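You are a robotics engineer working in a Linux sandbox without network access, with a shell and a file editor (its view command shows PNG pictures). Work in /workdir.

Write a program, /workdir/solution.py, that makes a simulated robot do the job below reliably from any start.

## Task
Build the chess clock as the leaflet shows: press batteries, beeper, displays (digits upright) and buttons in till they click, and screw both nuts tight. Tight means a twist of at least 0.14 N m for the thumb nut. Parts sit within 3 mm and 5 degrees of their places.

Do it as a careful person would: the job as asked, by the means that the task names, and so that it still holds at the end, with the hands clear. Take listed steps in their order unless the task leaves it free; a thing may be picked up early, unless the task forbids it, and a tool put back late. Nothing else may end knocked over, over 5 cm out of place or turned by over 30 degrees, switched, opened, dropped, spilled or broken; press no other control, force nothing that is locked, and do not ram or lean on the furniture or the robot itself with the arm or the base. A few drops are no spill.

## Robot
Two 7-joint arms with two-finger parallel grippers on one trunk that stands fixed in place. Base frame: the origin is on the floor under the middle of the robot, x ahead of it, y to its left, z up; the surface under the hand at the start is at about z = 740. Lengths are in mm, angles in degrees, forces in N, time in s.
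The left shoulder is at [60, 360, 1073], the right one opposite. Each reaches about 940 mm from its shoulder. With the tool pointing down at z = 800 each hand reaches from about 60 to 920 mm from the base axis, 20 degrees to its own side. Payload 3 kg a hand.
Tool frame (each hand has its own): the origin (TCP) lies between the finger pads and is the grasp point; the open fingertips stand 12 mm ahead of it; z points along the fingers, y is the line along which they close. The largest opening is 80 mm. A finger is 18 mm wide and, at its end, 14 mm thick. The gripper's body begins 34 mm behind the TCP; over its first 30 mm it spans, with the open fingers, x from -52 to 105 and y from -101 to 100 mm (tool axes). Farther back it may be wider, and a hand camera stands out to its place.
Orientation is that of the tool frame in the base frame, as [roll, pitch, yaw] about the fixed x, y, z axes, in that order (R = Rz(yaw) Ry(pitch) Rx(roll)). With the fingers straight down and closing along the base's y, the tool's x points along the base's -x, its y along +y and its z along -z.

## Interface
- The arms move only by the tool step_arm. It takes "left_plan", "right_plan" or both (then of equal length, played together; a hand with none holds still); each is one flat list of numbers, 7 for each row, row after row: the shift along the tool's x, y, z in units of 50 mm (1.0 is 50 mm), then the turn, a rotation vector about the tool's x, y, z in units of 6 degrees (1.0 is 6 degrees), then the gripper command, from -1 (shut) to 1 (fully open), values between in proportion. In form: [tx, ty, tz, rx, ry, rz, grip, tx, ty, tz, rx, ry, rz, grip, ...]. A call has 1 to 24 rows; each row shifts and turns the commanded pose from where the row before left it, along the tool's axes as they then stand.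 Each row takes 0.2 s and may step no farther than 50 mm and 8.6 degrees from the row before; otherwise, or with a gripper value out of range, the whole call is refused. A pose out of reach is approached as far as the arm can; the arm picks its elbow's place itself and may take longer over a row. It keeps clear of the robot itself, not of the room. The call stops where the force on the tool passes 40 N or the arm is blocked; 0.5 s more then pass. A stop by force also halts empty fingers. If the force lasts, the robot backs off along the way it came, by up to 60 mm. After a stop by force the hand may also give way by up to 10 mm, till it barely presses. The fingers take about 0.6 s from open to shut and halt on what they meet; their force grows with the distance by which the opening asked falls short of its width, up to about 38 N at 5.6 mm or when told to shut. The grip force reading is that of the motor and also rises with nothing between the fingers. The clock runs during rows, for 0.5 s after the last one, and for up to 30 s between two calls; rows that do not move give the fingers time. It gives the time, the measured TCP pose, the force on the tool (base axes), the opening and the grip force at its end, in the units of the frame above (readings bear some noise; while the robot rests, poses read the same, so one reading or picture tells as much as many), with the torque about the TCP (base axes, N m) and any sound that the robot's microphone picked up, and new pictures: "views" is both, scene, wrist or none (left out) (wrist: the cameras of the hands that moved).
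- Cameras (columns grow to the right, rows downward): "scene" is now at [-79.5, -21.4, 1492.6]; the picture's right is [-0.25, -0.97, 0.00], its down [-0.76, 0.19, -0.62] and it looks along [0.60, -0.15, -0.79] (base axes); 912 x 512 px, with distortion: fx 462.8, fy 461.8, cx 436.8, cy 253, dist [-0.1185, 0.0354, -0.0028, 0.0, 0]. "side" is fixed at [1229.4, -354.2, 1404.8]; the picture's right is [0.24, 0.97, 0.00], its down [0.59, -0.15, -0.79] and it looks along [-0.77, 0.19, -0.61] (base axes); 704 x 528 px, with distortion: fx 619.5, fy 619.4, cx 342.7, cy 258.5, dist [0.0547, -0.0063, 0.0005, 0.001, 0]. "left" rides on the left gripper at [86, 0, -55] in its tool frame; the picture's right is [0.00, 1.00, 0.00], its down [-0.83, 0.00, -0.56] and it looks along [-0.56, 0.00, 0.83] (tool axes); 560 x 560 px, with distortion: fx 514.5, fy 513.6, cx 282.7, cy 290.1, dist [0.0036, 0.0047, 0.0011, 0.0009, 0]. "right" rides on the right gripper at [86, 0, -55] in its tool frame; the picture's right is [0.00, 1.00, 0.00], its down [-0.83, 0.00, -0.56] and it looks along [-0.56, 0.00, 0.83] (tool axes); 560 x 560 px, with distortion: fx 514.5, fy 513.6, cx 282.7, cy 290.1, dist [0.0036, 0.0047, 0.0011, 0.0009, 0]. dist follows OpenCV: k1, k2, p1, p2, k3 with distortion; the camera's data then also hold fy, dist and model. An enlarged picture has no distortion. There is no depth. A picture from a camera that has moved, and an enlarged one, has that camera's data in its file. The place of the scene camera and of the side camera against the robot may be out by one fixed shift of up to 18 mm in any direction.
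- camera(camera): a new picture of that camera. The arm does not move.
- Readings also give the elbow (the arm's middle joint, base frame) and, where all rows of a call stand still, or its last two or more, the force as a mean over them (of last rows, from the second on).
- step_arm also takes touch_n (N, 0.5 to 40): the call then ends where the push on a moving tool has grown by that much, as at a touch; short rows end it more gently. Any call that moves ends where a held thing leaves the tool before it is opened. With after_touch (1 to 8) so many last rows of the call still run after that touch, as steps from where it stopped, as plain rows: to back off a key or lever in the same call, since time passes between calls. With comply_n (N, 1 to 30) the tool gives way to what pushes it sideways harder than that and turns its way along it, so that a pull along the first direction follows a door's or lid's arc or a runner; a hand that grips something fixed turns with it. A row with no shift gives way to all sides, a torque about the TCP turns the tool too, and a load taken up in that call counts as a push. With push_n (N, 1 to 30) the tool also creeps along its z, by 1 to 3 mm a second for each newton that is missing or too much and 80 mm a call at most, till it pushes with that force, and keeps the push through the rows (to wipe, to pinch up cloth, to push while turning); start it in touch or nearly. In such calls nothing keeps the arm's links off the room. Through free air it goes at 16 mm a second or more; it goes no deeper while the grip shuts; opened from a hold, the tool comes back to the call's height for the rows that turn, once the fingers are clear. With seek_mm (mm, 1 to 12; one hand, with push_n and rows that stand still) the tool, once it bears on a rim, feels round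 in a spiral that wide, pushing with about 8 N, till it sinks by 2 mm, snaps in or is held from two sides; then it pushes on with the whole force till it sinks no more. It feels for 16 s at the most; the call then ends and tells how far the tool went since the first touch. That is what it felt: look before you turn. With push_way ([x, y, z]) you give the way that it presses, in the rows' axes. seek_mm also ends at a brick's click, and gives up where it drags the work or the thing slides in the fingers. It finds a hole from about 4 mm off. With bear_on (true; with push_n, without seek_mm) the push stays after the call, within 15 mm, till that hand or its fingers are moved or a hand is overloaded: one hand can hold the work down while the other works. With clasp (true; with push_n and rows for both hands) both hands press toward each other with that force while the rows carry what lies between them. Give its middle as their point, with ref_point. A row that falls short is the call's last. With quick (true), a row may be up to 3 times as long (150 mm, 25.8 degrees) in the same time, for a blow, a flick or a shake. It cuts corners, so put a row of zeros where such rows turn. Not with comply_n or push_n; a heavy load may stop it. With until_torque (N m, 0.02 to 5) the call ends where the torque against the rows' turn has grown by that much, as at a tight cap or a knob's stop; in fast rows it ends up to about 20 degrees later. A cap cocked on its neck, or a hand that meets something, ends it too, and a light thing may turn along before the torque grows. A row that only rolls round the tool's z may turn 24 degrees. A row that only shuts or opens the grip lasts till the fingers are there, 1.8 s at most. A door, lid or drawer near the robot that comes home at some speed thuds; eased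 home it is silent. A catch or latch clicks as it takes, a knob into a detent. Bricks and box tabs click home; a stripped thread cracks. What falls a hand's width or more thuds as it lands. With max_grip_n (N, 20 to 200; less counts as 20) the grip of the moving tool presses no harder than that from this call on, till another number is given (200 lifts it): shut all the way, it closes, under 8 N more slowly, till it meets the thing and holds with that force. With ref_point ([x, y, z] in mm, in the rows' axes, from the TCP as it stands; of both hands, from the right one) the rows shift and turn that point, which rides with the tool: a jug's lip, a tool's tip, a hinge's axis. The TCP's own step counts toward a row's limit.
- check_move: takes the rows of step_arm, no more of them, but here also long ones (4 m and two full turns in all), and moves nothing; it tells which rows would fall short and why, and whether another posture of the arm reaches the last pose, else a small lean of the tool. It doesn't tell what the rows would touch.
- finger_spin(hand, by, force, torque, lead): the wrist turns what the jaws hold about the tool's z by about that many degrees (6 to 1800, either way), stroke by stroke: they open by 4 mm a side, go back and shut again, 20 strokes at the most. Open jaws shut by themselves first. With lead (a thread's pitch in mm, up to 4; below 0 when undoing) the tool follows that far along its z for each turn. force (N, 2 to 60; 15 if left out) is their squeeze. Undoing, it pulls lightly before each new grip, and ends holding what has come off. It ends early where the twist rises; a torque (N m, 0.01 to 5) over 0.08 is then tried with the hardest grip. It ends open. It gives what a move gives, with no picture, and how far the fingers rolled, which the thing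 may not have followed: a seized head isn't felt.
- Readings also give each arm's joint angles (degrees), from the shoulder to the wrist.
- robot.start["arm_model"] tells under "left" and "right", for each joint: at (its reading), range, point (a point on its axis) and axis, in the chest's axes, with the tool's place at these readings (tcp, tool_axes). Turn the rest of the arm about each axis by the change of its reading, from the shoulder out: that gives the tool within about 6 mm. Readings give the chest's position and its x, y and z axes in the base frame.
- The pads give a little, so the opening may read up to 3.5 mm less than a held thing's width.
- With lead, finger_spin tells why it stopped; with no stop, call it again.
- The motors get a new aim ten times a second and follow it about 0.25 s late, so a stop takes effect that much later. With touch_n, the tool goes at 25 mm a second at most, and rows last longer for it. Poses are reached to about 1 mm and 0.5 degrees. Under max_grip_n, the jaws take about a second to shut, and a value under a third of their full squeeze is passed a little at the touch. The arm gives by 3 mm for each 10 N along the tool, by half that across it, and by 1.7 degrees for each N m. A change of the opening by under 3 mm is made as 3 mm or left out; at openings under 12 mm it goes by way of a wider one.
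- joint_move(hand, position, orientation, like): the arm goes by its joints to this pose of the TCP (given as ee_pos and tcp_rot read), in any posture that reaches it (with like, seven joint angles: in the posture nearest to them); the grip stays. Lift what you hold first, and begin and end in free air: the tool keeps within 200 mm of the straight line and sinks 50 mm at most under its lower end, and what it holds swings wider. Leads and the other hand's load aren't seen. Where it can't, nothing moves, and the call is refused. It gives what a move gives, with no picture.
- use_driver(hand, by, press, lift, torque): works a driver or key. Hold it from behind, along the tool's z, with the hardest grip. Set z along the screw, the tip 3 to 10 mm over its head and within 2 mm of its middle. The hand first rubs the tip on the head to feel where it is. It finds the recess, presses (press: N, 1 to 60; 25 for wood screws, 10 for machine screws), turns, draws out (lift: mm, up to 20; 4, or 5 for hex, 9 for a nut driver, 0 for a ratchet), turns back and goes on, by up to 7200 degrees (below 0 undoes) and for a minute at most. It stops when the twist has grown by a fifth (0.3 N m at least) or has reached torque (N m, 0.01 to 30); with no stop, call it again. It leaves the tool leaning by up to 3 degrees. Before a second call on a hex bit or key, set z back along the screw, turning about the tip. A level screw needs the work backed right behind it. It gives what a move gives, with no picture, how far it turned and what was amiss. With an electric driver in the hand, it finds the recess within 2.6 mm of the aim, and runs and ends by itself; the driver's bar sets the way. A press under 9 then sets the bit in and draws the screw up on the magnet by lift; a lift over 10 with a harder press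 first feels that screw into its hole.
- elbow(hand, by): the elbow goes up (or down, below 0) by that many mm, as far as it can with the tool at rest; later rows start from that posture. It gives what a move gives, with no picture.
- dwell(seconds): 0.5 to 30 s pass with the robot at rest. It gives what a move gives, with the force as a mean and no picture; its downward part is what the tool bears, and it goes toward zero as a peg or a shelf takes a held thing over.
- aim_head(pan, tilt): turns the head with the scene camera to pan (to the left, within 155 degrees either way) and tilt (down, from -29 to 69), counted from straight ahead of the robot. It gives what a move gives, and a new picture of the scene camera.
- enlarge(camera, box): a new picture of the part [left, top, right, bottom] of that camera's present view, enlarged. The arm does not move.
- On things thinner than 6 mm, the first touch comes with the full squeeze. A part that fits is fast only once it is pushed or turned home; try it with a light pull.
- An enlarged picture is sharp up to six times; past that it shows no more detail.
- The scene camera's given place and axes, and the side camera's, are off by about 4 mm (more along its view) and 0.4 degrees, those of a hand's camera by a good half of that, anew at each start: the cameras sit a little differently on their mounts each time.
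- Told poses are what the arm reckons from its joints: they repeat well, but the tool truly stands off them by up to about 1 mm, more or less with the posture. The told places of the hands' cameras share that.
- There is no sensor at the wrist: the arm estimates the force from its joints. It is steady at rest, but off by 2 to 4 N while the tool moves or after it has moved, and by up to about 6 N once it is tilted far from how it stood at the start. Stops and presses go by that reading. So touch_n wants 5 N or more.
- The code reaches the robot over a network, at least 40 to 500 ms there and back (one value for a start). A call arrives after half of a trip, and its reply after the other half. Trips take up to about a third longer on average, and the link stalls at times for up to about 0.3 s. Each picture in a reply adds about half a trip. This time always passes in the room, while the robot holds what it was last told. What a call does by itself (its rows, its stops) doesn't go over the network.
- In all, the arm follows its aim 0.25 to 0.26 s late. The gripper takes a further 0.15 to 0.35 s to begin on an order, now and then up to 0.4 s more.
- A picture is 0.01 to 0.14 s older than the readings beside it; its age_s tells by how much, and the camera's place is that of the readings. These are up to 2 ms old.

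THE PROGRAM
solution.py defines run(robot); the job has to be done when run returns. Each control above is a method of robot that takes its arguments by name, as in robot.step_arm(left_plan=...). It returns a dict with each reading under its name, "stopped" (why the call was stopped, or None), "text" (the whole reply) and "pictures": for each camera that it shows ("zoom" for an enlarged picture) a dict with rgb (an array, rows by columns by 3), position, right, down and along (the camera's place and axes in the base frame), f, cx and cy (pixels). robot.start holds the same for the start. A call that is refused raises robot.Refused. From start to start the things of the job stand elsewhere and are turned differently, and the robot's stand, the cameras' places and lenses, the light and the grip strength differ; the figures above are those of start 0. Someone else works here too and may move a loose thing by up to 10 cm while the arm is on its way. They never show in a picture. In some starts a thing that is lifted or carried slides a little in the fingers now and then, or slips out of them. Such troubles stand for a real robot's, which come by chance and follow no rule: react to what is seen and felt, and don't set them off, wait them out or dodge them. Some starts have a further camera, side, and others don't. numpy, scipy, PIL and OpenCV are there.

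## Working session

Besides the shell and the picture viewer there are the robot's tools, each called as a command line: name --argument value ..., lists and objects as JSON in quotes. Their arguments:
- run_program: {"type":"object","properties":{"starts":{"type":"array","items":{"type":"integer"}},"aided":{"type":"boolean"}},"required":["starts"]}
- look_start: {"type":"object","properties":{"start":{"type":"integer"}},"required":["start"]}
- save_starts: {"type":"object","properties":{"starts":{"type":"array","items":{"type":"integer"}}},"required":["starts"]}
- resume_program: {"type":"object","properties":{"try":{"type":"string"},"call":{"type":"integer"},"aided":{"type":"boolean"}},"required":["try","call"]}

Start 0 reads:
time_s: 0.0
left_ee_pos: [621.8, 127.1, 1023.4]
left_tcp_rot: [180.0, 0.0, -179.9]
left_contact_force: [0.0, 0.0, 0.0]
left_wrist_torque: [0.0, 0.0, 0.0]
left_grip_width: 80.0
left_grasp_force: 0.0
left_joint angles: [17.9, 12.8, 5.0, 109.0, -1.3, 58.2, 23.4]
left_elbow: [201.0, 307.0, 1362.9]
right_ee_pos: [532.9, -386.1, 990.6]
right_tcp_rot: [-180.0, 0.0, -179.9]
right_contact_force: [0.0, 0.0, 0.0]
right_wrist_torque: [0.0, 0.0, 0.0]
right_grip_width: 80.0
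right_grasp_force: 0.2
right_joint angles: [-3.8, -6.4, 0.7, 138.9, 0.1, 47.5, -3.3]
right_elbow: [107.1, -361.8, 1396.1]
chest position: [-0.0, -0.1, 1072.9]
chest axes: [[1.0, 0.0004, 0.0], [-0.0004, 1.0, 0.0], [0.0, 0.0, 1.0]]
head pan, tilt: [-14.2, 51.8]
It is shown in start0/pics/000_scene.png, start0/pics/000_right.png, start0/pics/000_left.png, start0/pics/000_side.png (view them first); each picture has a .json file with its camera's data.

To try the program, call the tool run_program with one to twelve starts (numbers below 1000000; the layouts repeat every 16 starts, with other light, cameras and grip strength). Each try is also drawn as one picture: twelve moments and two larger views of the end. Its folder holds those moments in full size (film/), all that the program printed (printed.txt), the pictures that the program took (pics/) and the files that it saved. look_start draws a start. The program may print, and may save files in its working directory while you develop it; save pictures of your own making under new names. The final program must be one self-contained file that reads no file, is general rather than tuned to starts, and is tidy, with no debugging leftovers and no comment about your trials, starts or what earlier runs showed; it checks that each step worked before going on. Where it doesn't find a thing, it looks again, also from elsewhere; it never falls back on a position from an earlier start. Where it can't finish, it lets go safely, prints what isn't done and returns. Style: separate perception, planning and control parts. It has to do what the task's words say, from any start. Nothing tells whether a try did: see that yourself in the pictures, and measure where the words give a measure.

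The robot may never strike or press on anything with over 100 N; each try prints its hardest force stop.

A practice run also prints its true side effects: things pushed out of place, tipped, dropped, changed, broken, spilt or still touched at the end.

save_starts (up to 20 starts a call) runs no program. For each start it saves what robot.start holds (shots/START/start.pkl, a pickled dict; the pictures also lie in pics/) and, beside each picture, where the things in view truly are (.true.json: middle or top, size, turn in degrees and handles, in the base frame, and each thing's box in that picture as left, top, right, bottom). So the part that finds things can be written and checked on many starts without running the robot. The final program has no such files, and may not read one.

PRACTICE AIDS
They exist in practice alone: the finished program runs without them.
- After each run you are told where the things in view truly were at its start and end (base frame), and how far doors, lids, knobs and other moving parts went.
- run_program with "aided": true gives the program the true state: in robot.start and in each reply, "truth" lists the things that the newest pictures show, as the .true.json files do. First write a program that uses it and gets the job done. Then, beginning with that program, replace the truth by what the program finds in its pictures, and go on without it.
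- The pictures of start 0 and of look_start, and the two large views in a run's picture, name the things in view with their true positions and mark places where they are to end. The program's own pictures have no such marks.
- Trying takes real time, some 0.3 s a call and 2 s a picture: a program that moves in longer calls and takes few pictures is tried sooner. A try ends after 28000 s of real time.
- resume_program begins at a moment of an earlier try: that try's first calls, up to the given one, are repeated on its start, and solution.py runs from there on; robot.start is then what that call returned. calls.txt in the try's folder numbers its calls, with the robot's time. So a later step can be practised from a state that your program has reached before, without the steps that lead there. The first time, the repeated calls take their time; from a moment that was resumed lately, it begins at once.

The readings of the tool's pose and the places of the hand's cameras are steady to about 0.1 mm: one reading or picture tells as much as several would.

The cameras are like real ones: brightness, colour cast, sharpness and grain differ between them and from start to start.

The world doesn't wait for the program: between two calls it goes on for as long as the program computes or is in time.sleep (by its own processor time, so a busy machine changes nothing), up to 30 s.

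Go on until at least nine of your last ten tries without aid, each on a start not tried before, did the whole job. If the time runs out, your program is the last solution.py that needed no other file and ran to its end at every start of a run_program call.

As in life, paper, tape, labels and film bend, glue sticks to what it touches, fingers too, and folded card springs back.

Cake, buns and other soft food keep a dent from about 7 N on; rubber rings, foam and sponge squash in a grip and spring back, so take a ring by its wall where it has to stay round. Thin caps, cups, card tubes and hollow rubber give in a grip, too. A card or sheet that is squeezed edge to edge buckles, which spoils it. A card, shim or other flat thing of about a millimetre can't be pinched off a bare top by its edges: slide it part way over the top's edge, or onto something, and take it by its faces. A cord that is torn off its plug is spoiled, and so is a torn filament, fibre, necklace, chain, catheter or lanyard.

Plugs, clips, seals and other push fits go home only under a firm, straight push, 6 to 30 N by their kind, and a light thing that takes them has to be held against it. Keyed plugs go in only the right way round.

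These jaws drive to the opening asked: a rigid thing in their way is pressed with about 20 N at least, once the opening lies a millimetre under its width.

```bash
cd /workdir; ls -laR . | head -60; nproc; free -g; python3 -c "import cv2, numpy, scipy; print(cv2.__version__, numpy.__version__, scipy.__version__)"; python3 --version; pip list 2>/dev/null
```

```text
.:
total 16
drwxr-xr-x  4 agent agent 4096 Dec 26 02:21 .
drwxr-xr-x 22 root  root  4096 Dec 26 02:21 ..
drwxr-xr-x  2 agent agent 4096 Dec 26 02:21 pics
drwxr-xr-x  3 agent agent 4096 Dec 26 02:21 start0

./pics:
total 8
drwxr-xr-x 2 agent agent 4096 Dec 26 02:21 .
drwxr-xr-x 4 agent agent 4096 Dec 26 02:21 ..

./start0:
total 12
drwxr-xr-x 3 agent agent 4096 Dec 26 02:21 .
drwxr-xr-x 4 agent agent 4096 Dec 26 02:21 ..
drwxr-xr-x 2 agent agent 4096 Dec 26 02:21 pics

./start0/pics:
total 1836
drwxr-xr-x 2 agent agent   4096 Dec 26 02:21 .
drwxr-xr-x 3 agent agent   4096 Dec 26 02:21 ..
-rw-r--r-- 1 agent agent    270 Jan  1  1970 000_left.json
-rw-r--r-- 1 agent agent 364162 Jan  1  1970 000_left.png
-rw-r--r-- 1 agent agent    270 Jan  1  1970 000_right.json
-rw-r--r-- 1 agent agent 429837 Jan  1  1970 000_right.png
-rw-r--r-- 1 agent agent    273 Jan  1  1970 000_scene.json
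-rw-r--r-- 1 agent agent 559508 Jan  1  1970 000_scene.png
-rw-r--r-- 1 agent agent    273 Jan  1  1970 000_side.json
-rw-r--r-- 1 agent agent 498144 Jan  1  1970 000_side.png
2
               total        used        free      shared  buff/cache   available
Mem:               3           0           3           0           0           3
Swap:              0           0           0
4.12.0 2.3.5 1.16.1
Python 3.13.15
```

View /workdir/start0/pics/000_scene.png

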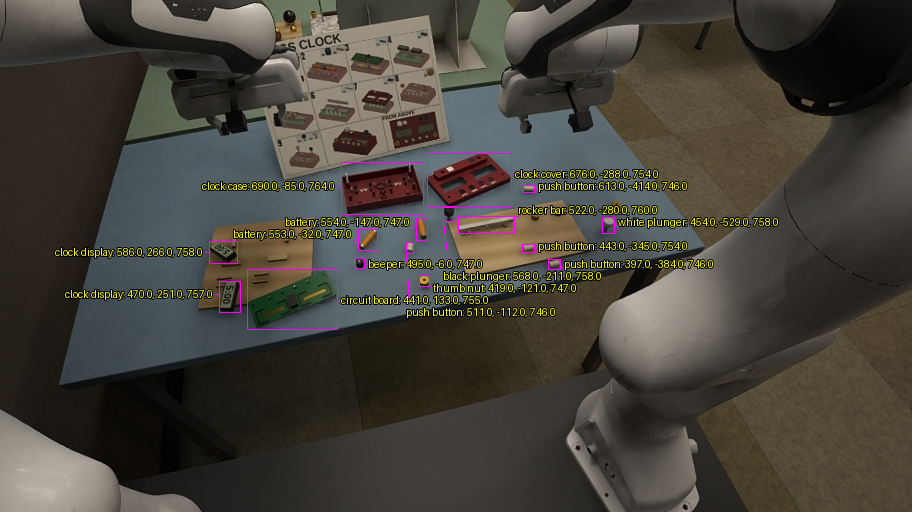

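View /workdir/start0/pics/000_right.png

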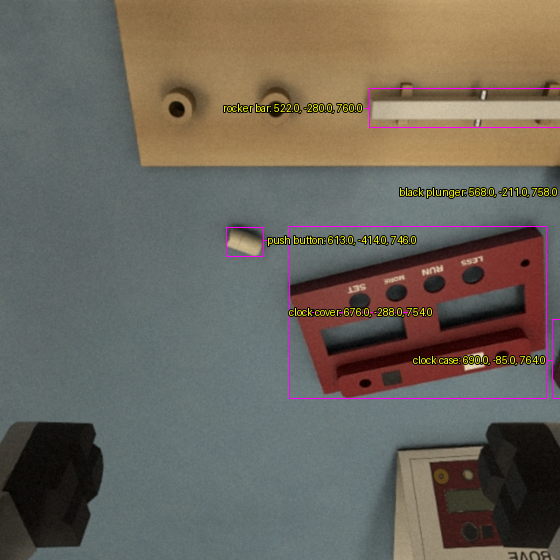

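View /workdir/start0/pics/000_left.png

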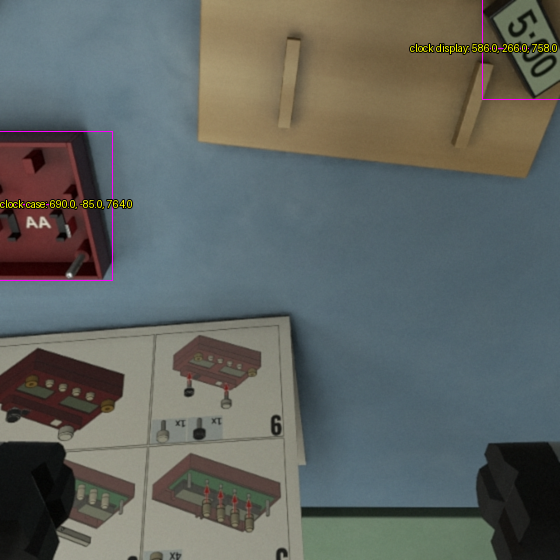

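View /workdir/start0/pics/000_side.png

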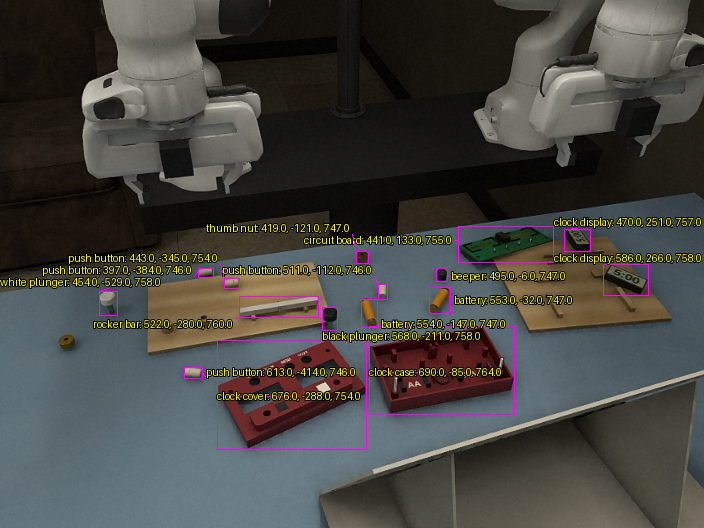

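save_starts --starts '[0,1,2,3,4,5,6,7,8,9,10,11,12,13,14,15]'

```text
shots/0: start.pkl, pics/000_scene.true.json, pics/000_right.true.json, pics/000_left.true.json, pics/000_side.true.json
shots/1: start.pkl, pics/000_scene.true.json, pics/000_right.true.json, pics/000_left.true.json, pics/000_side.true.json
shots/2: start.pkl, pics/000_scene.true.json, pics/000_right.true.json, pics/000_left.true.json, pics/000_side.true.json
shots/3: start.pkl, pics/000_scene.true.json, pics/000_right.true.json, pics/000_left.true.json, pics/000_side.true.json
shots/4: start.pkl, pics/000_scene.true.json, pics/000_right.true.json, pics/000_left.true.json, pics/000_side.true.json
shots/5: start.pkl, pics/000_scene.true.json, pics/000_right.true.json, pics/000_left.true.json, pics/000_side.true.json
shots/6: start.pkl, pics/000_scene.true.json, pics/000_right.true.json, pics/000_left.true.json, pics/000_side.true.json
shots/7: start.pkl, pics/000_scene.true.json, pics/000_right.true.json, pics/000_left.true.json, pics/000_side.true.json
shots/8: start.pkl, pics/000_scene.true.json, pics/000_right.true.json, pics/000_left.true.json, pics/000_side.true.json
shots/9: start.pkl, pics/000_scene.true.json, pics/000_right.true.json, pics/000_left.true.json, pics/000_side.true.json
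shots/10: start.pkl, pics/000_scene.true.json, pics/000_right.true.json, pics/000_left.true.json, pics/000_side.true.json
shots/11: start.pkl, pics/000_scene.true.json, pics/000_right.true.json, pics/000_left.true.json, pics/000_side.true.json
shots/12: start.pkl, pics/000_scene.true.json, pics/000_right.true.json, pics/000_left.true.json, pics/000_side.true.json
shots/13: start.pkl, pics/000_scene.true.json, pics/000_right.true.json, pics/000_left.true.json, pics/000_side.true.json
shots/14: start.pkl, pics/000_scene.true.json, pics/000_right.true.json, pics/000_left.true.json, pics/000_side.true.json
shots/15: start.pkl, pics/000_scene.true.json, pics/000_right.true.json, pics/000_left.true.json, pics/000_side.true.json
```

```bash
cd /workdir; cat start0/pics/*.json; ls shots shots/0 shots/0/pics
```

```text
{"position": [536.8, 126.3, 1078.1], "right": [-0.0012, 1.0, -0.002], "down": [0.8266, 0.0021, 0.5628], "along": [0.5628, -0.001, -0.8266], "f": 514.5, "cx": 282.7, "cy": 290.1, "fy": 513.6, "dist": [0.0036, 0.0047, 0.0011, 0.0009, 0], "model": "radial", "age_s": 0.051}{"position": [447.9, -386.4, 1045.6], "right": [-0.0012, 1.0, -0.0018], "down": [0.8272, 0.002, 0.562], "along": [0.562, -0.0008, -0.8272], "f": 514.5, "cx": 282.7, "cy": 290.1, "fy": 513.6, "dist": [0.0036, 0.0047, 0.0011, 0.0009, 0], "model": "radial", "age_s": 0.034}{"position": [-79.5, -21.4, 1492.6], "right": [-0.2451, -0.9695, 0.0], "down": [-0.7619, 0.1926, -0.6184], "along": [0.5996, -0.1516, -0.7858], "f": 462.8, "cx": 436.8, "cy": 253.0, "fy": 461.8, "dist": [-0.1185, 0.0354, -0.0028, 0.0, 0], "model": "radial", "age_s": 0.032}{"position": [1229.4, -354.2, 1404.8], "right": [0.2395, 0.9709, 0.0], "down": [0.595, -0.1467, -0.7902], "along": [-0.7672, 0.1892, -0.6128], "f": 619.5, "cx": 342.7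, "cy": 258.5, "fy": 619.4, "dist": [0.0547, -0.0063, 0.0005, 0.001, 0], "model": "radial", "age_s": 0.053}shots:
0
1
10
11
12
13
14
15
2
3
4
5
6
7
8
9

shots/0:
pics
start.pkl

shots/0/pics:
000_left.json
000_left.png
000_left.true.json
000_right.json
000_right.png
000_right.true.json
000_scene.json
000_scene.png
000_scene.true.json
000_side.json
000_side.png
000_side.true.json
```

```bash
cd /workdir; for c in scene side right; do cat shots/0/pics/000_$c.true.json; echo; echo; done; python3 -c "
import pickle
s=pickle.load(open('shots/0/start.pkl','rb'))
for k,v in s.items():
    if k=='pictures':
        for c,p in v.items(): print(c,{a:(b if a!='rgb' else b.shape) for a,b in p.items()})
    else: print(k,repr(v))
"
```

```text
{"time_s": 0.0, "things": [{"name": "clock case", "centre": [690.0, -85.0, 764.0], "size": [170.0, 100.0, 49.0], "yaw": 90.0, "tilt": 0, "foot_top_z": [740.0, 789.0], "box": [341, 162, 423, 214]}, {"name": "circuit board", "centre": [441.0, 133.0, 755.0], "size": [160.0, 60.0, 14.0], "yaw": 103.0, "tilt": 8, "foot_top_z": [740.0, 769.0], "box": [247, 269, 337, 329]}, {"name": "rocker bar", "centre": [522.0, -280.0, 760.0], "size": [120.0, 20.0, 10.0], "yaw": -90.0, "tilt": 0, "foot_top_z": [755.0, 765.0], "box": [458, 216, 514, 233]}, {"name": "clock cover", "centre": [676.0, -288.0, 754.0], "size": [170.0, 100.0, 28.0], "yaw": -74.0, "tilt": 0, "foot_top_z": [740.0, 768.0], "box": [427, 153, 511, 207]}, {"name": "white plunger", "centre": [454.0, -529.0, 758.0], "size": [22.0, 22.0, 37.0], "yaw": -108.0, "tilt": 0, "foot_top_z": [740.0, 777.0], "box": [602, 217, 614, 233]}, {"name": "black plunger", "centre": [568.0, -211.0, 758.0], "size": [22.0, 22.0, 37.0], "yaw": 171.0, "tilt": 0, "foot_top_z": [740.0, 777.0], "box": [443, 206, 455, 221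]}, {"name": "battery", "centre": [553.0, -32.0, 747.0], "size": [50.0, 14.0, 15.0], "yaw": 137.0, "tilt": 0, "foot_top_z": [740.0, 754.0], "box": [358, 229, 377, 250]}, {"name": "battery", "centre": [554.0, -147.0, 747.0], "size": [50.0, 14.0, 15.0], "yaw": -3.0, "tilt": 0, "foot_top_z": [740.0, 754.0], "box": [416, 218, 427, 240]}, {"name": "beeper", "centre": [495.0, -6.0, 747.0], "size": [16.0, 16.0, 15.0], "yaw": 149.0, "tilt": 0, "foot_top_z": [740.0, 755.0], "box": [355, 258, 364, 268]}, {"name": "clock display", "centre": [470.0, 251.0, 757.0], "size": [58.0, 24.0, 14.0], "yaw": 166.0, "tilt": 8, "foot_top_z": [746.0, 768.0], "box": [219, 281, 240, 312]}, {"name": "clock display", "centre": [586.0, 266.0, 758.0], "size": [58.0, 24.0, 14.0], "yaw": 41.0, "tilt": 8, "foot_top_z": [748.0, 769.0], "box": [209, 241, 237, 263]}, {"name": "push button", "centre": [511.0, -112.0, 746.0], "size": [13.0, 13.0, 22.0], "yaw": -17.0, "tilt": 90, "foot_top_z": [740.0, 753.0], "box": [406, 242, 413, 253]}, {"name": "push button", "centre": [397.0, -384.0, 746.0], "size": [13.0, 13.0, 22.0], "yaw": -87.0, "tilt": 90, "foot_top_z": [740.0, 753.0], "box": [548, 259, 560, 269]}, {"name": "push button", "centre": [443.0, -345.0, 754.0], "size": [13.0, 13.0, 22.0], "yaw": -89.0, "tilt": 90, "foot_top_z": [748.0, 761.0], "box": [522, 244, 534, 252]}, {"name": "push button", "centre": [613.0, -414.0, 746.0], "size": [13.0, 13.0, 22.0], "yaw": 67.0, "tilt": 90, "foot_top_z": [740.0, 753.0], "box": [523, 185, 534, 192]}, {"name": "thumb nut", "centre": [419.0, -121.0, 747.0], "size": [20.0, 20.0, 14.0], "yaw": 83.0, "tilt": 0, "foot_top_z": [740.0, 754.0], "box": [419, 275, 429, 286]}]}

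{"time_s": 0.0, "things": [{"name": "clock case", "centre": [690.0, -85.0, 764.0], "size": [170.0, 100.0, 49.0], "yaw": 90.0, "tilt": 0, "foot_top_z": [740.0, 789.0], "box": [369, 326, 514, 414]}, {"name": "circuit board", "centre": [441.0, 133.0, 755.0], "size": [160.0, 60.0, 14.0], "yaw": 103.0, "tilt": 8, "foot_top_z": [740.0, 769.0], "box": [458, 226, 553, 262]}, {"name": "rocker bar", "centre": [522.0, -280.0, 760.0], "size": [120.0, 20.0, 10.0], "yaw": -90.0, "tilt": 0, "foot_top_z": [755.0, 765.0], "box": [239, 296, 318, 317]}, {"name": "clock cover", "centre": [676.0, -288.0, 754.0], "size": [170.0, 100.0, 28.0], "yaw": -74.0, "tilt": 0, "foot_top_z": [740.0, 768.0], "box": [217, 340, 366, 449]}, {"name": "white plunger", "centre": [454.0, -529.0, 758.0], "size": [22.0, 22.0, 37.0], "yaw": -108.0, "tilt": 0, "foot_top_z": [740.0, 777.0], "box": [99, 291, 117, 315]}, {"name": "black plunger", "centre": [568.0, -211.0, 758.0], "size": [22.0, 22.0, 37.0], "yaw": 171.0, "tilt": 0, "foot_top_z": [740.0, 777.0], "box": [322, 307, 337, 330]}, {"name": "battery", "centre": [553.0, -32.0, 747.0], "size": [50.0, 14.0, 15.0], "yaw": 137.0, "tilt": 0, "foot_top_z": [740.0, 754.0], "box": [429, 287, 450, 313]}, {"name": "battery", "centre": [554.0, -147.0, 747.0], "size": [50.0, 14.0, 15.0], "yaw": -3.0, "tilt": 0, "foot_top_z": [740.0, 754.0], "box": [361, 299, 377, 327]}, {"name": "beeper", "centre": [495.0, -6.0, 747.0], "size": [16.0, 16.0, 15.0], "yaw": 149.0, "tilt": 0, "foot_top_z": [740.0, 755.0], "box": [436, 268, 447, 281]}, {"name": "clock display", "centre": [470.0, 251.0, 757.0], "size": [58.0, 24.0, 14.0], "yaw": 166.0, "tilt": 8, "foot_top_z": [746.0, 768.0], "box": [564, 229, 590, 251]}, {"name": "clock display", "centre": [586.0, 266.0, 758.0], "size": [58.0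, 24.0, 14.0], "yaw": 41.0, "tilt": 8, "foot_top_z": [748.0, 769.0], "box": [603, 264, 648, 295]}, {"name": "push button", "centre": [511.0, -112.0, 746.0], "size": [13.0, 13.0, 22.0], "yaw": -17.0, "tilt": 90, "foot_top_z": [740.0, 753.0], "box": [378, 284, 387, 299]}, {"name": "push button", "centre": [397.0, -384.0, 746.0], "size": [13.0, 13.0, 22.0], "yaw": -87.0, "tilt": 90, "foot_top_z": [740.0, 753.0], "box": [198, 268, 213, 277]}, {"name": "push button", "centre": [443.0, -345.0, 754.0], "size": [13.0, 13.0, 22.0], "yaw": -89.0, "tilt": 90, "foot_top_z": [748.0, 761.0], "box": [224, 278, 239, 288]}, {"name": "push button", "centre": [613.0, -414.0, 746.0], "size": [13.0, 13.0, 22.0], "yaw": 67.0, "tilt": 90, "foot_top_z": [740.0, 753.0], "box": [184, 367, 202, 378]}, {"name": "thumb nut", "centre": [419.0, -121.0, 747.0], "size": [20.0, 20.0, 14.0], "yaw": 83.0, "tilt": 0, "foot_top_z": [740.0, 754.0], "box": [356, 251, 368, 263]}]}

{"time_s": 0.0, "things": [{"name": "clock case", "centre": [690.0, -85.0, 764.0], "size": [170.0, 100.0, 49.0], "yaw": 90.0, "tilt": 0, "foot_top_z": [740.0, 789.0], "box": [552, 319, 576, 398]}, {"name": "circuit board", "centre": [441.0, 133.0, 755.0], "size": [160.0, 60.0, 14.0], "yaw": 103.0, "tilt": 8, "foot_top_z": [740.0, 769.0]}, {"name": "rocker bar", "centre": [522.0, -280.0, 760.0], "size": [120.0, 20.0, 10.0], "yaw": -90.0, "tilt": 0, "foot_top_z": [755.0, 765.0], "box": [369, 88, 576, 127]}, {"name": "clock cover", "centre": [676.0, -288.0, 754.0], "size": [170.0, 100.0, 28.0], "yaw": -74.0, "tilt": 0, "foot_top_z": [740.0, 768.0], "box": [289, 226, 546, 398]}, {"name": "white plunger", "centre": [454.0, -529.0, 758.0], "size": [22.0, 22.0, 37.0], "yaw": -108.0, "tilt": 0, "foot_top_z": [740.0, 777.0]}, {"name": "black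 plunger", "centre": [568.0, -211.0, 758.0], "size": [22.0, 22.0, 37.0], "yaw": 171.0, "tilt": 0, "foot_top_z": [740.0, 777.0], "box": [560, 169, 575, 210]}, {"name": "battery", "centre": [553.0, -32.0, 747.0], "size": [50.0, 14.0, 15.0], "yaw": 137.0, "tilt": 0, "foot_top_z": [740.0, 754.0]}, {"name": "battery", "centre": [554.0, -147.0, 747.0], "size": [50.0, 14.0, 15.0], "yaw": -3.0, "tilt": 0, "foot_top_z": [740.0, 754.0]}, {"name": "beeper", "centre": [495.0, -6.0, 747.0], "size": [16.0, 16.0, 15.0], "yaw": 149.0, "tilt": 0, "foot_top_z": [740.0, 755.0]}, {"name": "clock display", "centre": [470.0, 251.0, 757.0], "size": [58.0, 24.0, 14.0], "yaw": 166.0, "tilt": 8, "foot_top_z": [746.0, 768.0]}, {"name": "clock display", "centre": [586.0, 266.0, 758.0], "size": [58.0, 24.0, 14.0], "yaw": 41.0, "tilt": 8, "foot_top_z": [748.0, 769.0]}, {"name": "push button", "centre": [511.0, -112.0, 746.0], "size": [13.0, 13.0, 22.0], "yaw": -17.0, "tilt": 90, "foot_top_z": [740.0, 753.0]}, {"name": "push button", "centre": [397.0, -384.0, 746.0], "size": [13.0, 13.0, 22.0], "yaw": -87.0, "tilt": 90, "foot_top_z": [740.0, 753.0]}, {"name": "push button", "centre": [443.0, -345.0, 754.0], "size": [13.0, 13.0, 22.0], "yaw": -89.0, "tilt": 90, "foot_top_z": [748.0, 761.0]}, {"name": "push button", "centre": [613.0, -414.0, 746.0], "size": [13.0, 13.0, 22.0], "yaw": 67.0, "tilt": 90, "foot_top_z": [740.0, 753.0], "box": [226, 227, 263, 256]}, {"name": "thumb nut", "centre": [419.0, -121.0, 747.0], "size": [20.0, 20.0, 14.0], "yaw": 83.0, "tilt": 0, "foot_top_z": [740.0, 754.0]}]}

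stopped None
text 'time_s: 0.0\nleft_ee_pos: [621.8, 127.1, 1023.4]\nleft_tcp_rot: [180.0, 0.0, -179.9]\nleft_contact_force: [0.0, 0.0, 0.0]\nleft_wrist_torque: [0.0, 0.0, 0.0]\nleft_grip_width: 80.0\nleft_grasp_force: 0.0\nleft_joint angles: [17.9, 12.8, 5.0, 109.0, -1.3, 58.2, 23.4]\nleft_elbow: [201.0, 307.0, 1362.9]\nright_ee_pos: [532.9, -386.1, 990.6]\nright_tcp_rot: [-180.0, 0.0, -179.9]\nright_contact_force: [0.0, 0.0, 0.0]\nright_wrist_torque: [0.0, 0.0, 0.0]\nright_grip_width: 80.0\nright_grasp_force: 0.2\nright_joint angles: [-3.8, -6.4, 0.7, 138.9, 0.1, 47.5, -3.3]\nright_elbow: [107.1, -361.8, 1396.1]\nchest position: [-0.0, -0.1, 1072.9]\nchest axes: [[1.0, 0.0004, 0.0], [-0.0004, 1.0, 0.0], [0.0, 0.0, 1.0]]\nhead pan, tilt: [-14.2, 51.8]'
time_s 0.0
left_ee_pos [621.8, 127.1, 1023.4]
left_tcp_rot [180.0, 0.0, -179.9]
left_contact_force [0.0, 0.0, 0.0]
left_wrist_torque [0.0, 0.0, 0.0]
left_grip_width 80.0
left_grasp_force 0.0
left_joint angles [17.9, 12.8, 5.0, 109.0, -1.3, 58.2, 23.4]
left_elbow [201.0, 307.0, 1362.9]
right_ee_pos [532.9, -386.1, 990.6]
right_tcp_rot [-180.0, 0.0, -179.9]
right_contact_force [0.0, 0.0, 0.0]
right_wrist_torque [0.0, 0.0, 0.0]
right_grip_width 80.0
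right_grasp_force 0.2
right_joint angles [-3.8, -6.4, 0.7, 138.9, 0.1, 47.5, -3.3]
right_elbow [107.1, -361.8, 1396.1]
chest position [-0.0, -0.1, 1072.9]
chest axes [[1.0, 0.0004, 0.0], [-0.0004, 1.0, 0.0], [0.0, 0.0, 1.0]]
head pan, tilt [-14.2, 51.8]
scene {'position': array([ -79.5,  -21.4, 1492.6]), 'right': array([-0.2451, -0.9695,  0.    ]), 'down': array([-0.7619,  0.1926, -0.6184]), 'along': array([ 0.5996, -0.1516, -0.7858]), 'f': 462.8, 'cx': 436.8, 'cy': 253.0, 'fy': 461.8, 'dist': array([-0.1185,  0.0354, -0.0028,  0.    ,  0.    ]), 'model': 'radial', 'age_s': 0.032, 'rgb': (512, 912, 3)}
right {'position': array([ 447.9, -386.4, 1045.6]), 'right': array([-0.0012,  1.    , -0.0018]), 'down': array([0.8272, 0.002 , 0.562 ]), 'along': array([ 5.620e-01, -8.000e-04, -8.272e-01]), 'f': 514.5, 'cx': 282.7, 'cy': 290.1, 'fy': 513.6, 'dist': array([0.0036, 0.0047, 0.0011, 0.0009, 0.    ]), 'model': 'radial', 'age_s': 0.034, 'rgb': (560, 560, 3)}
left {'position': array([ 536.8,  126.3, 1078.1]), 'right': array([-0.0012,  1.    , -0.002 ]), 'down': array([0.8266, 0.0021, 0.5628]), 'along': array([ 0.5628, -0.001 , -0.8266]), 'f': 514.5, 'cx': 282.7, 'cy': 290.1, 'fy': 513.6, 'dist': array([0.0036, 0.0047, 0.0011, 0.0009, 0.    ]), 'model': 'radial', 'age_s': 0.051, 'rgb': (560, 560, 3)}
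side {'position': array([1229.4, -354.2, 1404.8]), 'right': array([0.2395, 0.9709, 0.    ]), 'down': array([ 0.595 , -0.1467, -0.7902]), 'along': array([-0.7672,  0.1892, -0.6128]), 'f': 619.5, 'cx': 342.7, 'cy': 258.5, 'fy': 619.4, 'dist': array([ 0.0547, -0.0063,  0.0005,  0.001 ,  0.    ]), 'model': 'radial', 'age_s': 0.053, 'rgb': (528, 704, 3)}
arm_model {'left': {'at': [17.89, 12.85, 4.95, 109.03, -1.27, 58.16, 23.44], 'range': [[-164.0, 164.0], [-99.0, 99.0], [-164.0, 164.0], [6.0, 174.0], [-164.0, 164.0], [-33.0, 179.0], [-209.0, 119.0]], 'point': [[60.0, 360.0, 0.0], [60.0, 360.0, 0.0], [126.9, 338.4, 308.1], [200.9, 307.0, 289.8], [541.0, 161.9, 157.4], [541.0, 161.9, 157.4], [621.8, 126.9, 50.4]], 'axis': [[0.0, 0.0, -1.0], [0.3072, 0.9517, 0.0], [-0.2116, 0.0683, -0.975], [0.3861, 0.9222, -0.0192], [-0.7797, 0.3375, 0.5274], [0.3969, 0.9178, -0.0004], [0.0, 0.0005, 1.0]], 'slides': [False, False, False, False, False, False, False], 'tcp': [621.8, 126.8, -49.6], 'tool_axes': [[-1.0, -0.0009, 0.0], [-0.0009, 1.0, -0.0005], [0.0, -0.0005, -1.0]]}, 'right': {'at': [-3.83, -6.39, 0.67, 138.89, 0.08, 47.55, -3.28], 'range': [[-164.0, 164.0], [-99.0, 99.0], [-164.0, 164.0], [6.0, 174.0], [-164.0, 164.0], [-33.0, 179.0], [-209.0, 119.0]], 'point': [[60.0, -360.0, 0.0], [60.0, -360.0, 0.0], [24.9, -357.6, 314.0], [106.8, -362.2, 323.2], [445.1, -381.1, 124.7], [445.1, -381.1, 124.7], [532.9, -386.1, 17.6]], 'axis': [[0.0, 0.0, 1.0], [0.0668, 0.9978, 0.0], [-0.1111, 0.0074, 0.9938], [0.0552, 0.9985, -0.0013], [0.7362, -0.0416, -0.6755], [0.0562, 0.9984, -0.0002], [-0.0008, -0.0002, -1.0]], 'slides': [False, False, False, False, False, False, False], 'tcp': [532.8, -386.1, -82.4], 'tool_axes': [[-1.0, -0.0009, 0.0008], [-0.0009, 1.0, -0.0002], [-0.0008, -0.0002, -1.0]]}}
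```

```bash
cd /workdir; mkdir -p tmp; python3 -c "
import cv2,numpy as np
for g in range(4):
    ims=[cv2.imread(f'shots/{i}/pics/000_scene.png') for i in range(4*g,4*g+4)]
    print([i.shape for i in ims])
    cv2.imwrite(f'tmp/m{g}.png',np.vstack([np.hstack(ims[:2]),np.hstack(ims[2:])]))
"
```

```text
[(512, 912, 3), (512, 912, 3), (512, 912, 3), (512, 912, 3)]
[(512, 912, 3), (512, 912, 3), (512, 912, 3), (512, 912, 3)]
[(512, 912, 3), (512, 912, 3), (512, 912, 3), (512, 912, 3)]
[(512, 912, 3), (512, 912, 3), (512, 912, 3), (512, 912, 3)]
```

View /workdir/tmp/m0.png

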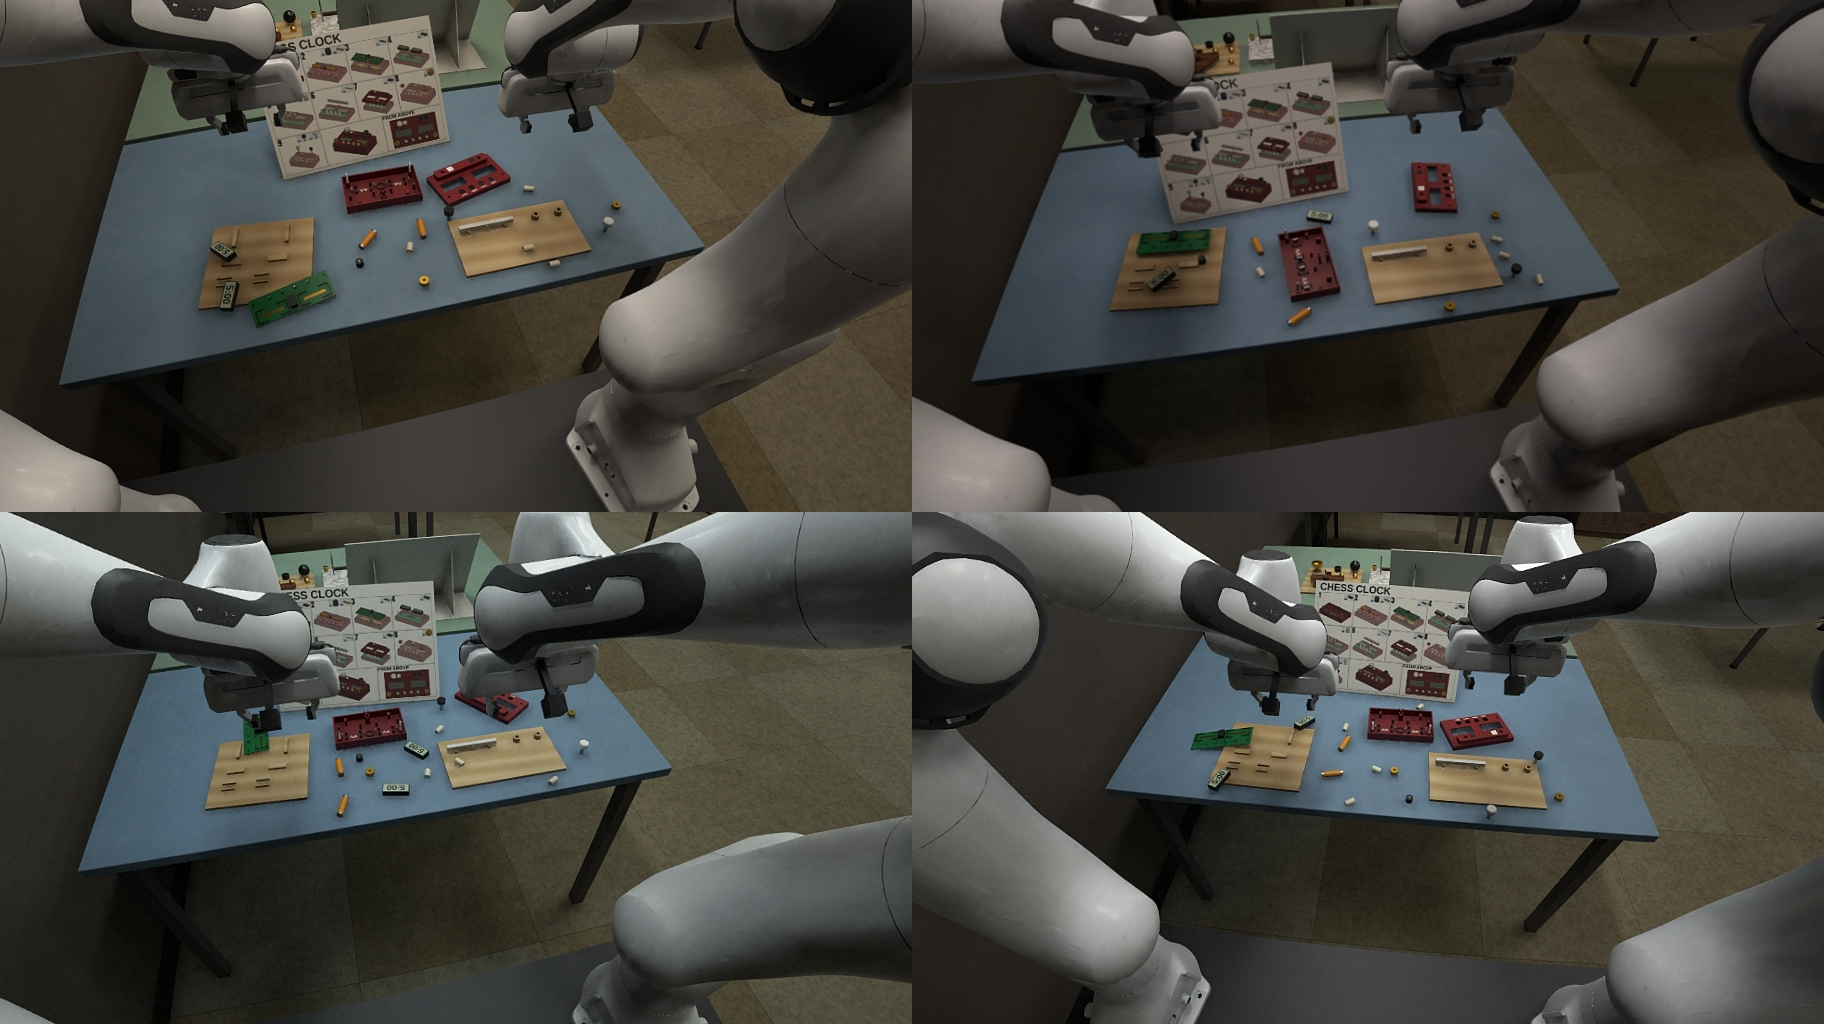

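View /workdir/tmp/m1.png

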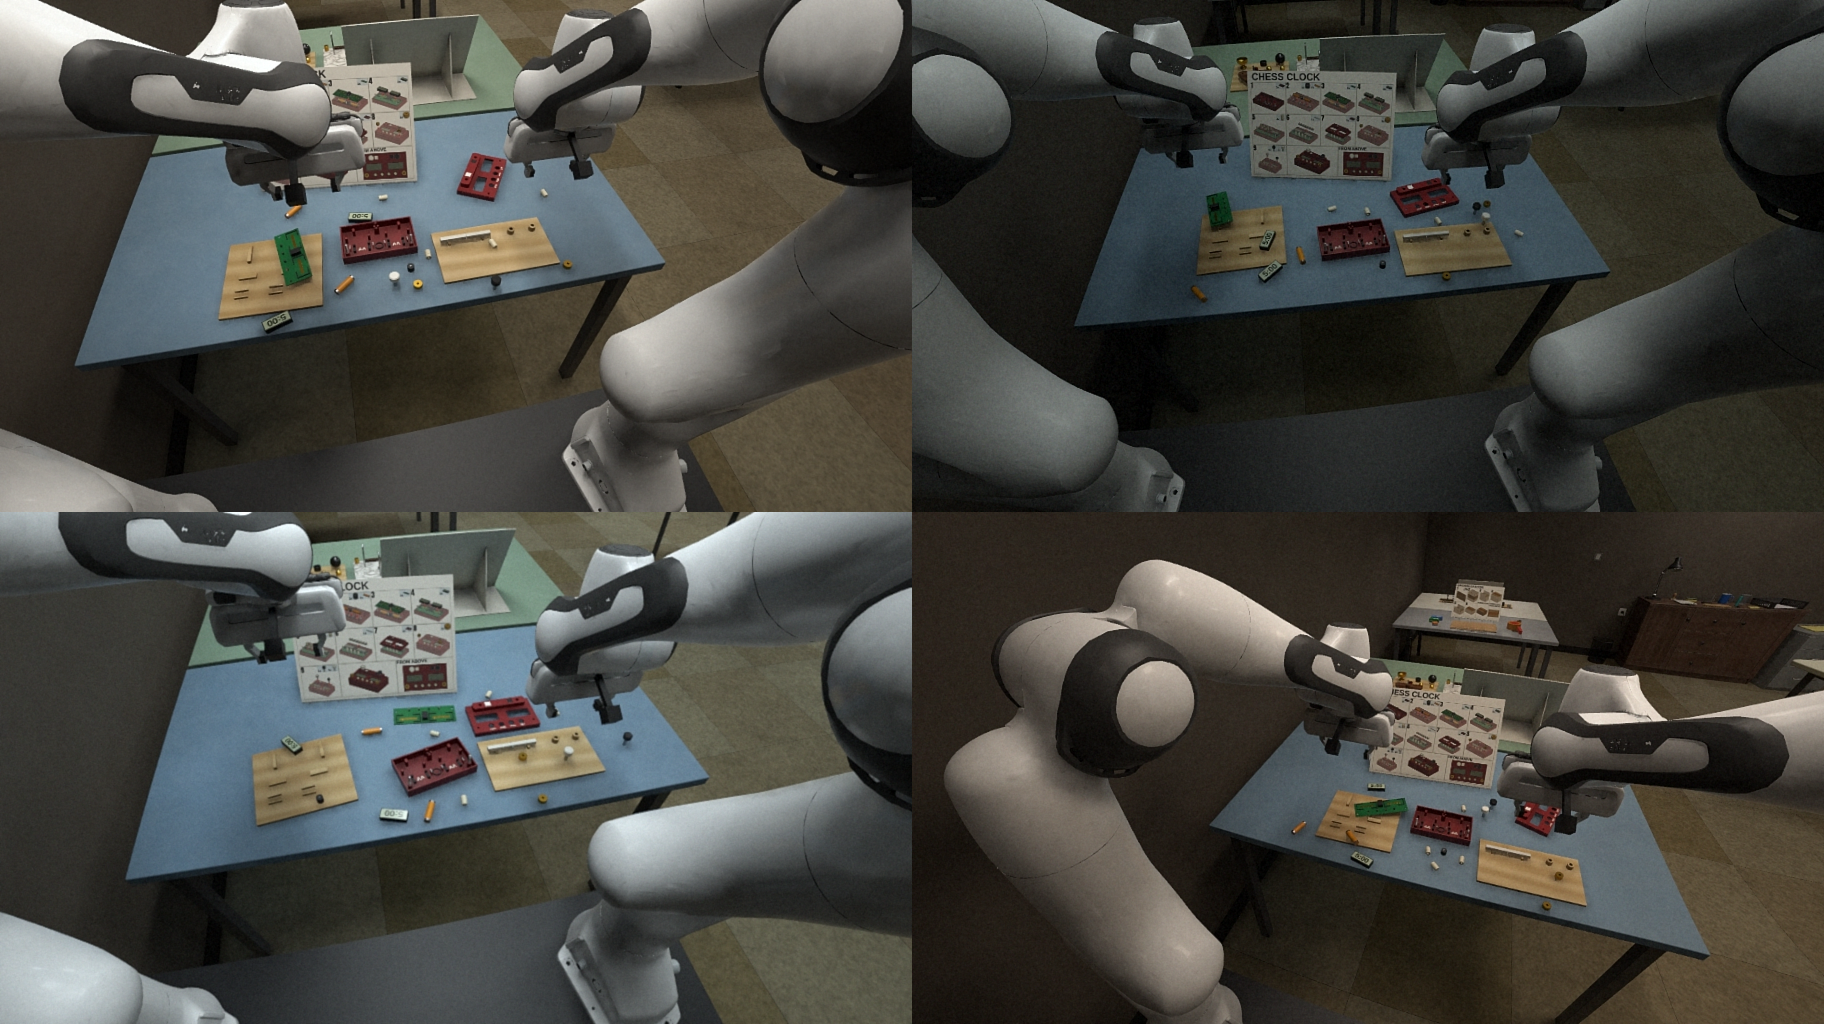

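```bash
cd /workdir; cat > tmp/truth.py <<'E'
import json,glob,sys
def things(i):
    out=[]
    for f in glob.glob(f'shots/{i}/pics/*.true.json'):
        for t in json.load(open(f))['things']:
            if not any(t['name']==o['name'] and t['centre']==o['centre'] for o in out): out.append(t)
    return sorted(out,key=lambda t:t['name'])
if __name__=='__main__':
  for i in range(16):
    T=things(i)
    print(i,len(T),'; '.join(f"{t['name'].replace('clock ','').replace('push ','').replace('circuit ','')} {int(t['centre'][0])},{int(t['centre'][1])},{int(t['centre'][2])} y{int(t['yaw'])}"+(f" t{t['tilt']}" if t['tilt'] else '') for t in T))
E
python3 tmp/truth.py
```

```text
0 16 battery 553,-32,747 y137; battery 554,-147,747 y-3; beeper 495,-6,747 y149; black plunger 568,-211,758 y171; board 441,133,755 y103 t8; case 690,-85,764 y90; cover 676,-288,754 y-74; display 470,251,757 y166 t8; display 586,266,758 y41 t8; button 511,-112,746 y-17 t90; button 397,-384,746 y-87 t90; button 443,-345,754 y-89 t90; button 613,-414,746 y67 t90; rocker bar 522,-280,760 y-90; thumb nut 419,-121,747 y83; white plunger 454,-529,758 y-108
1 16 battery 601,67,747 y17 t137; battery 406,-5,747 y121; beeper 574,184,755 y-108; black plunger 429,-455,758 y-79; board 637,248,764 y-95; case 532,-36,764 y-176; cover 725,-368,754 y-12; display 531,265,760 y-55 t11; display 667,-79,747 y-112; button 532,-459,746 y-120 t90; button 526,63,746 y-156 t90; button 485,-457,746 y55 t90; button 408,-505,746 y171 t90; rocker bar 522,-230,760 y-90; thumb nut 604,-484,747 y-163; white plunger 598,-189,758 y-110
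2 16 battery 677,29,747 y-177; battery 562,32,747 y160; beeper 697,-18,747 y-23; black plunger 836,-245,758 y-58; board 846,225,753 y-174 t4; case 790,-53,764 y-90; cover 838,-382,754 y37; display 583,-85,747 y78; display 694,-152,747 y40; button 532,-428,746 y120 t90; button 616,-161,746 y-18 t90; button 627,-238,754 y-147 t90; button 754,-220,746 y133 t90; rocker bar 672,-280,760 y-90; thumb nut 645,-36,747 y122; white plunger 604,-532,758 y-100
3 16 battery 563,125,747 y-77; battery 667,108,747 y-19; beeper 506,-59,747 y-112; black plunger 648,-370,766 y-95; board 648,426,756 y-82 t7; case 746,-32,764 y-89; cover 752,-234,754 y108; display 509,386,755 y-18; display 729,222,752 y147 t10; button 728,112,746 y170 t90; button 588,20,746 y-116 t90; button 484,75,746 y125 t90; button 835,-85,746 y-35 t90; rocker bar 622,-180,760 y-90; thumb nut 586,-22,747 y154; white plunger 476,-236,758 y15
4 16 battery 499,58,747 y-48; battery 760,169,747 y135; beeper 516,-90,747 y152; black plunger 426,-258,758 y-174; board 599,169,763 y-168 t6; case 610,-30,764 y-90; cover 790,-337,754 y-30; display 433,202,747 y110; display 698,4,747 y77; button 760,-60,746 y-87 t90; button 541,-288,754 y-166 t90; button 548,-136,746 y-2 t90; button 690,-477,746 y-175 t90; rocker bar 572,-230,760 y-90; thumb nut 449,-437,747 y173; white plunger 481,-50,758 y117
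5 16 battery 465,281,747 y39; battery 554,40,747 y11; beeper 501,-156,747 y67; black plunger 651,-442,758 y37; board 750,259,759 y14 t9; case 587,-93,764 y-87; cover 726,-316,754 y-77; display 510,114,751 y-50 t10; display 608,121,755 y-19; button 630,-330,746 y-166 t90; button 713,-52,746 y108 t90; button 690,-147,746 y5 t90; button 560,-534,746 y48 t90; rocker bar 572,-280,760 y-90; thumb nut 444,-299,747 y174; white plunger 601,-447,766 y-140
6 16 battery 665,-16,747 y89; battery 402,-111,747 y-24; beeper 475,115,755 y-39; black plunger 500,-619,758 y124; board 703,-155,747 y83; case 518,-144,764 y-76; cover 649,-347,754 y-89; display 407,-36,747 y72; display 650,180,755 y36; button 740,-338,746 y143 t90; button 625,-167,746 y57 t90; button 415,-189,746 y172 t90; button 639,-492,746 y179 t90; rocker bar 539,-336,760 y-89; thumb nut 501,-350,755 y68; white plunger 478,-449,766 y-143
7 16 battery 586,404,747 y-18; battery 594,242,755 y49; beeper 630,-11,747 y-134; black plunger 857,-135,758 y147; board 738,198,763 y-67 t6; case 725,7,764 y-90; cover 877,-284,754 y-22; display 839,238,747 y-75; display 534,194,747 y-105; button 825,-49,746 y12 t90; button 616,-61,746 y-1 t90; button 574,5,746 y-136 t90; button 622,31,746 y13 t90; rocker bar 672,-180,760 y-90; thumb nut 628,-312,755 y-54; white plunger 813,-111,758 y172
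8 16 battery 869,219,747 y-107; battery 524,189,747 y102; beeper 711,118,747 y-83; black plunger 658,151,758 y-2; board 609,403,757 y166 t11; case 801,42,764 y-89; cover 818,-204,754 y-110; display 577,43,747 y19; display 588,237,754 y-131 t14; button 650,-18,754 y-142 t90; button 677,45,746 y-42 t90; button 683,-356,746 y-103 t90; button 653,-266,754 y164 t90; rocker bar 682,-83,760 y-91; thumb nut 623,-317,747 y123; white plunger 628,-159,766 y104
9 16 battery 496,169,747 y101; battery 755,-137,747 y99; beeper 501,-44,747 y-109; black plunger 615,-516,758 y81; board 749,128,759 y-23 t13; case 646,-56,764 y89; cover 750,-310,754 y-90; display 519,284,747 y-88; display 589,141,755 y-18; button 899,-318,746 y-73 t90; button 668,-510,746 y61 t90; button 842,-156,746 y-16 t90; button 711,-184,746 y79 t90; rocker bar 642,-261,760 y-90; thumb nut 516,-452,750 y103 t90; white plunger 569,-382,766 y-79
10 16 battery 613,137,754 y-96 t17; battery 654,142,755 y76 t9; beeper 756,344,755 y22; black plunger 618,-482,758 y-115; board 789,167,752 y78 t8; case 660,-30,764 y-90; cover 802,-305,754 y-106; display 509,187,747 y-106; display 761,-64,747 y167; button 573,96,746 y-101 t90; button 628,-324,754 y89 t90; button 737,-168,746 y-58 t90; button 699,-150,746 y120 t90; rocker bar 609,-219,760 y-91; thumb nut 561,-97,747 y-134; white plunger 569,-235,766 y-15
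11 16 battery 617,401,755 y-25 t9; battery 528,307,755 y-14 t9; beeper 597,102,747 y-93; black plunger 802,-254,758 y166; board 728,108,747 y-110; case 553,-17,764 y177; cover 705,-201,754 y-95; display 753,279,751 y139 t8; display 519,171,752 y-124 t9; button 529,104,746 y-177 t90; button 440,-223,746 y153 t90; button 533,-438,746 y171 t90; button 436,-160,746 y-89 t90; rocker bar 572,-180,760 y-90; thumb nut 622,-334,750 y-91 t90; white plunger 651,-331,758 y138
12 16 battery 494,320,747 y157; battery 697,-47,747 y-12; beeper 515,97,747 y-55; black plunger 552,-52,758 y-75; board 759,212,759 y-141 t14; case 656,73,764 y1; cover 774,-167,754 y-172; display 502,183,747 y122; display 645,402,747 y-94; button 814,73,746 y152 t90; button 763,-25,746 y102 t90; button 532,-175,754 y-97 t90; button 633,-466,746 y-150 t90; rocker bar 622,-180,760 y-90; thumb nut 526,-434,747 y122; white plunger 734,-281,758 y66
13 16 battery 516,447,747 y17; battery 491,196,755 y161 t9; beeper 435,227,747 y69; black plunger 560,-394,758 y17; board 671,226,762 y85 t5; case 633,39,764 y-91; cover 704,-198,754 y-97; display 521,64,747 y103; display 460,106,747 y-90; button 754,77,746 y-82 t90; button 468,17,746 y-54 t90; button 591,-249,754 y-102 t90; button 528,-124,754 y-60 t90; rocker bar 566,-158,760 y-88; thumb nut 425,-372,747 y-2; white plunger 787,-369,758 y93
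14 16 battery 497,176,747 y-136; battery 609,395,755 y170 t9; beeper 563,-51,747 y-42; black plunger 523,-350,766 y7; board 778,283,752 y-90 t10; case 635,65,764 y11; cover 850,-320,754 y-26; display 498,258,747 y-130; display 600,222,755 y-6; button 783,-88,746 y10 t90; button 513,-17,746 y-111 t90; button 517,-64,746 y178 t90; button 537,-112,754 y-69 t90; rocker bar 622,-180,760 y-90; thumb nut 775,-196,747 y-120; white plunger 522,-186,766 y-169
15 16 battery 454,116,747 y-116; battery 526,38,747 y-136; beeper 559,329,755 y164; black plunger 563,-431,758 y-92; board 719,171,759 y-59 t14; case 671,12,764 y-178; cover 724,-242,754 y-90; display 522,249,755 y-91; display 581,414,747 y-19; button 462,242,746 y-125 t90; button 553,-111,754 y-19 t90; button 736,-399,746 y-2 t90; button 450,-36,746 y74 t90; rocker bar 586,-163,760 y-91; thumb nut 662,-119,747 y177; white plunger 458,-210,758 y103
```

```bash
cd /workdir; cat > solution.py <<'E'
import cv2, numpy as np
def run(robot):
    r=robot.enlarge(camera='scene', box=[330,60,500,190])
    print(r['text']); print({k:v for k,v in r['pictures']['zoom'].items() if k!='rgb'}, r['pictures']['zoom']['rgb'].shape)
    for b in ([335,68,415,128],[410,68,490,128],[335,120,415,183],[410,120,490,183]):
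        r=robot.enlarge(camera='scene', box=b)
    r=robot.enlarge(camera='scene', box=[395,205,485,270])
    r=robot.enlarge(camera='scene', box=[470,170,560,230])
    print(dir(robot))
E
```

```text
(no output)
```

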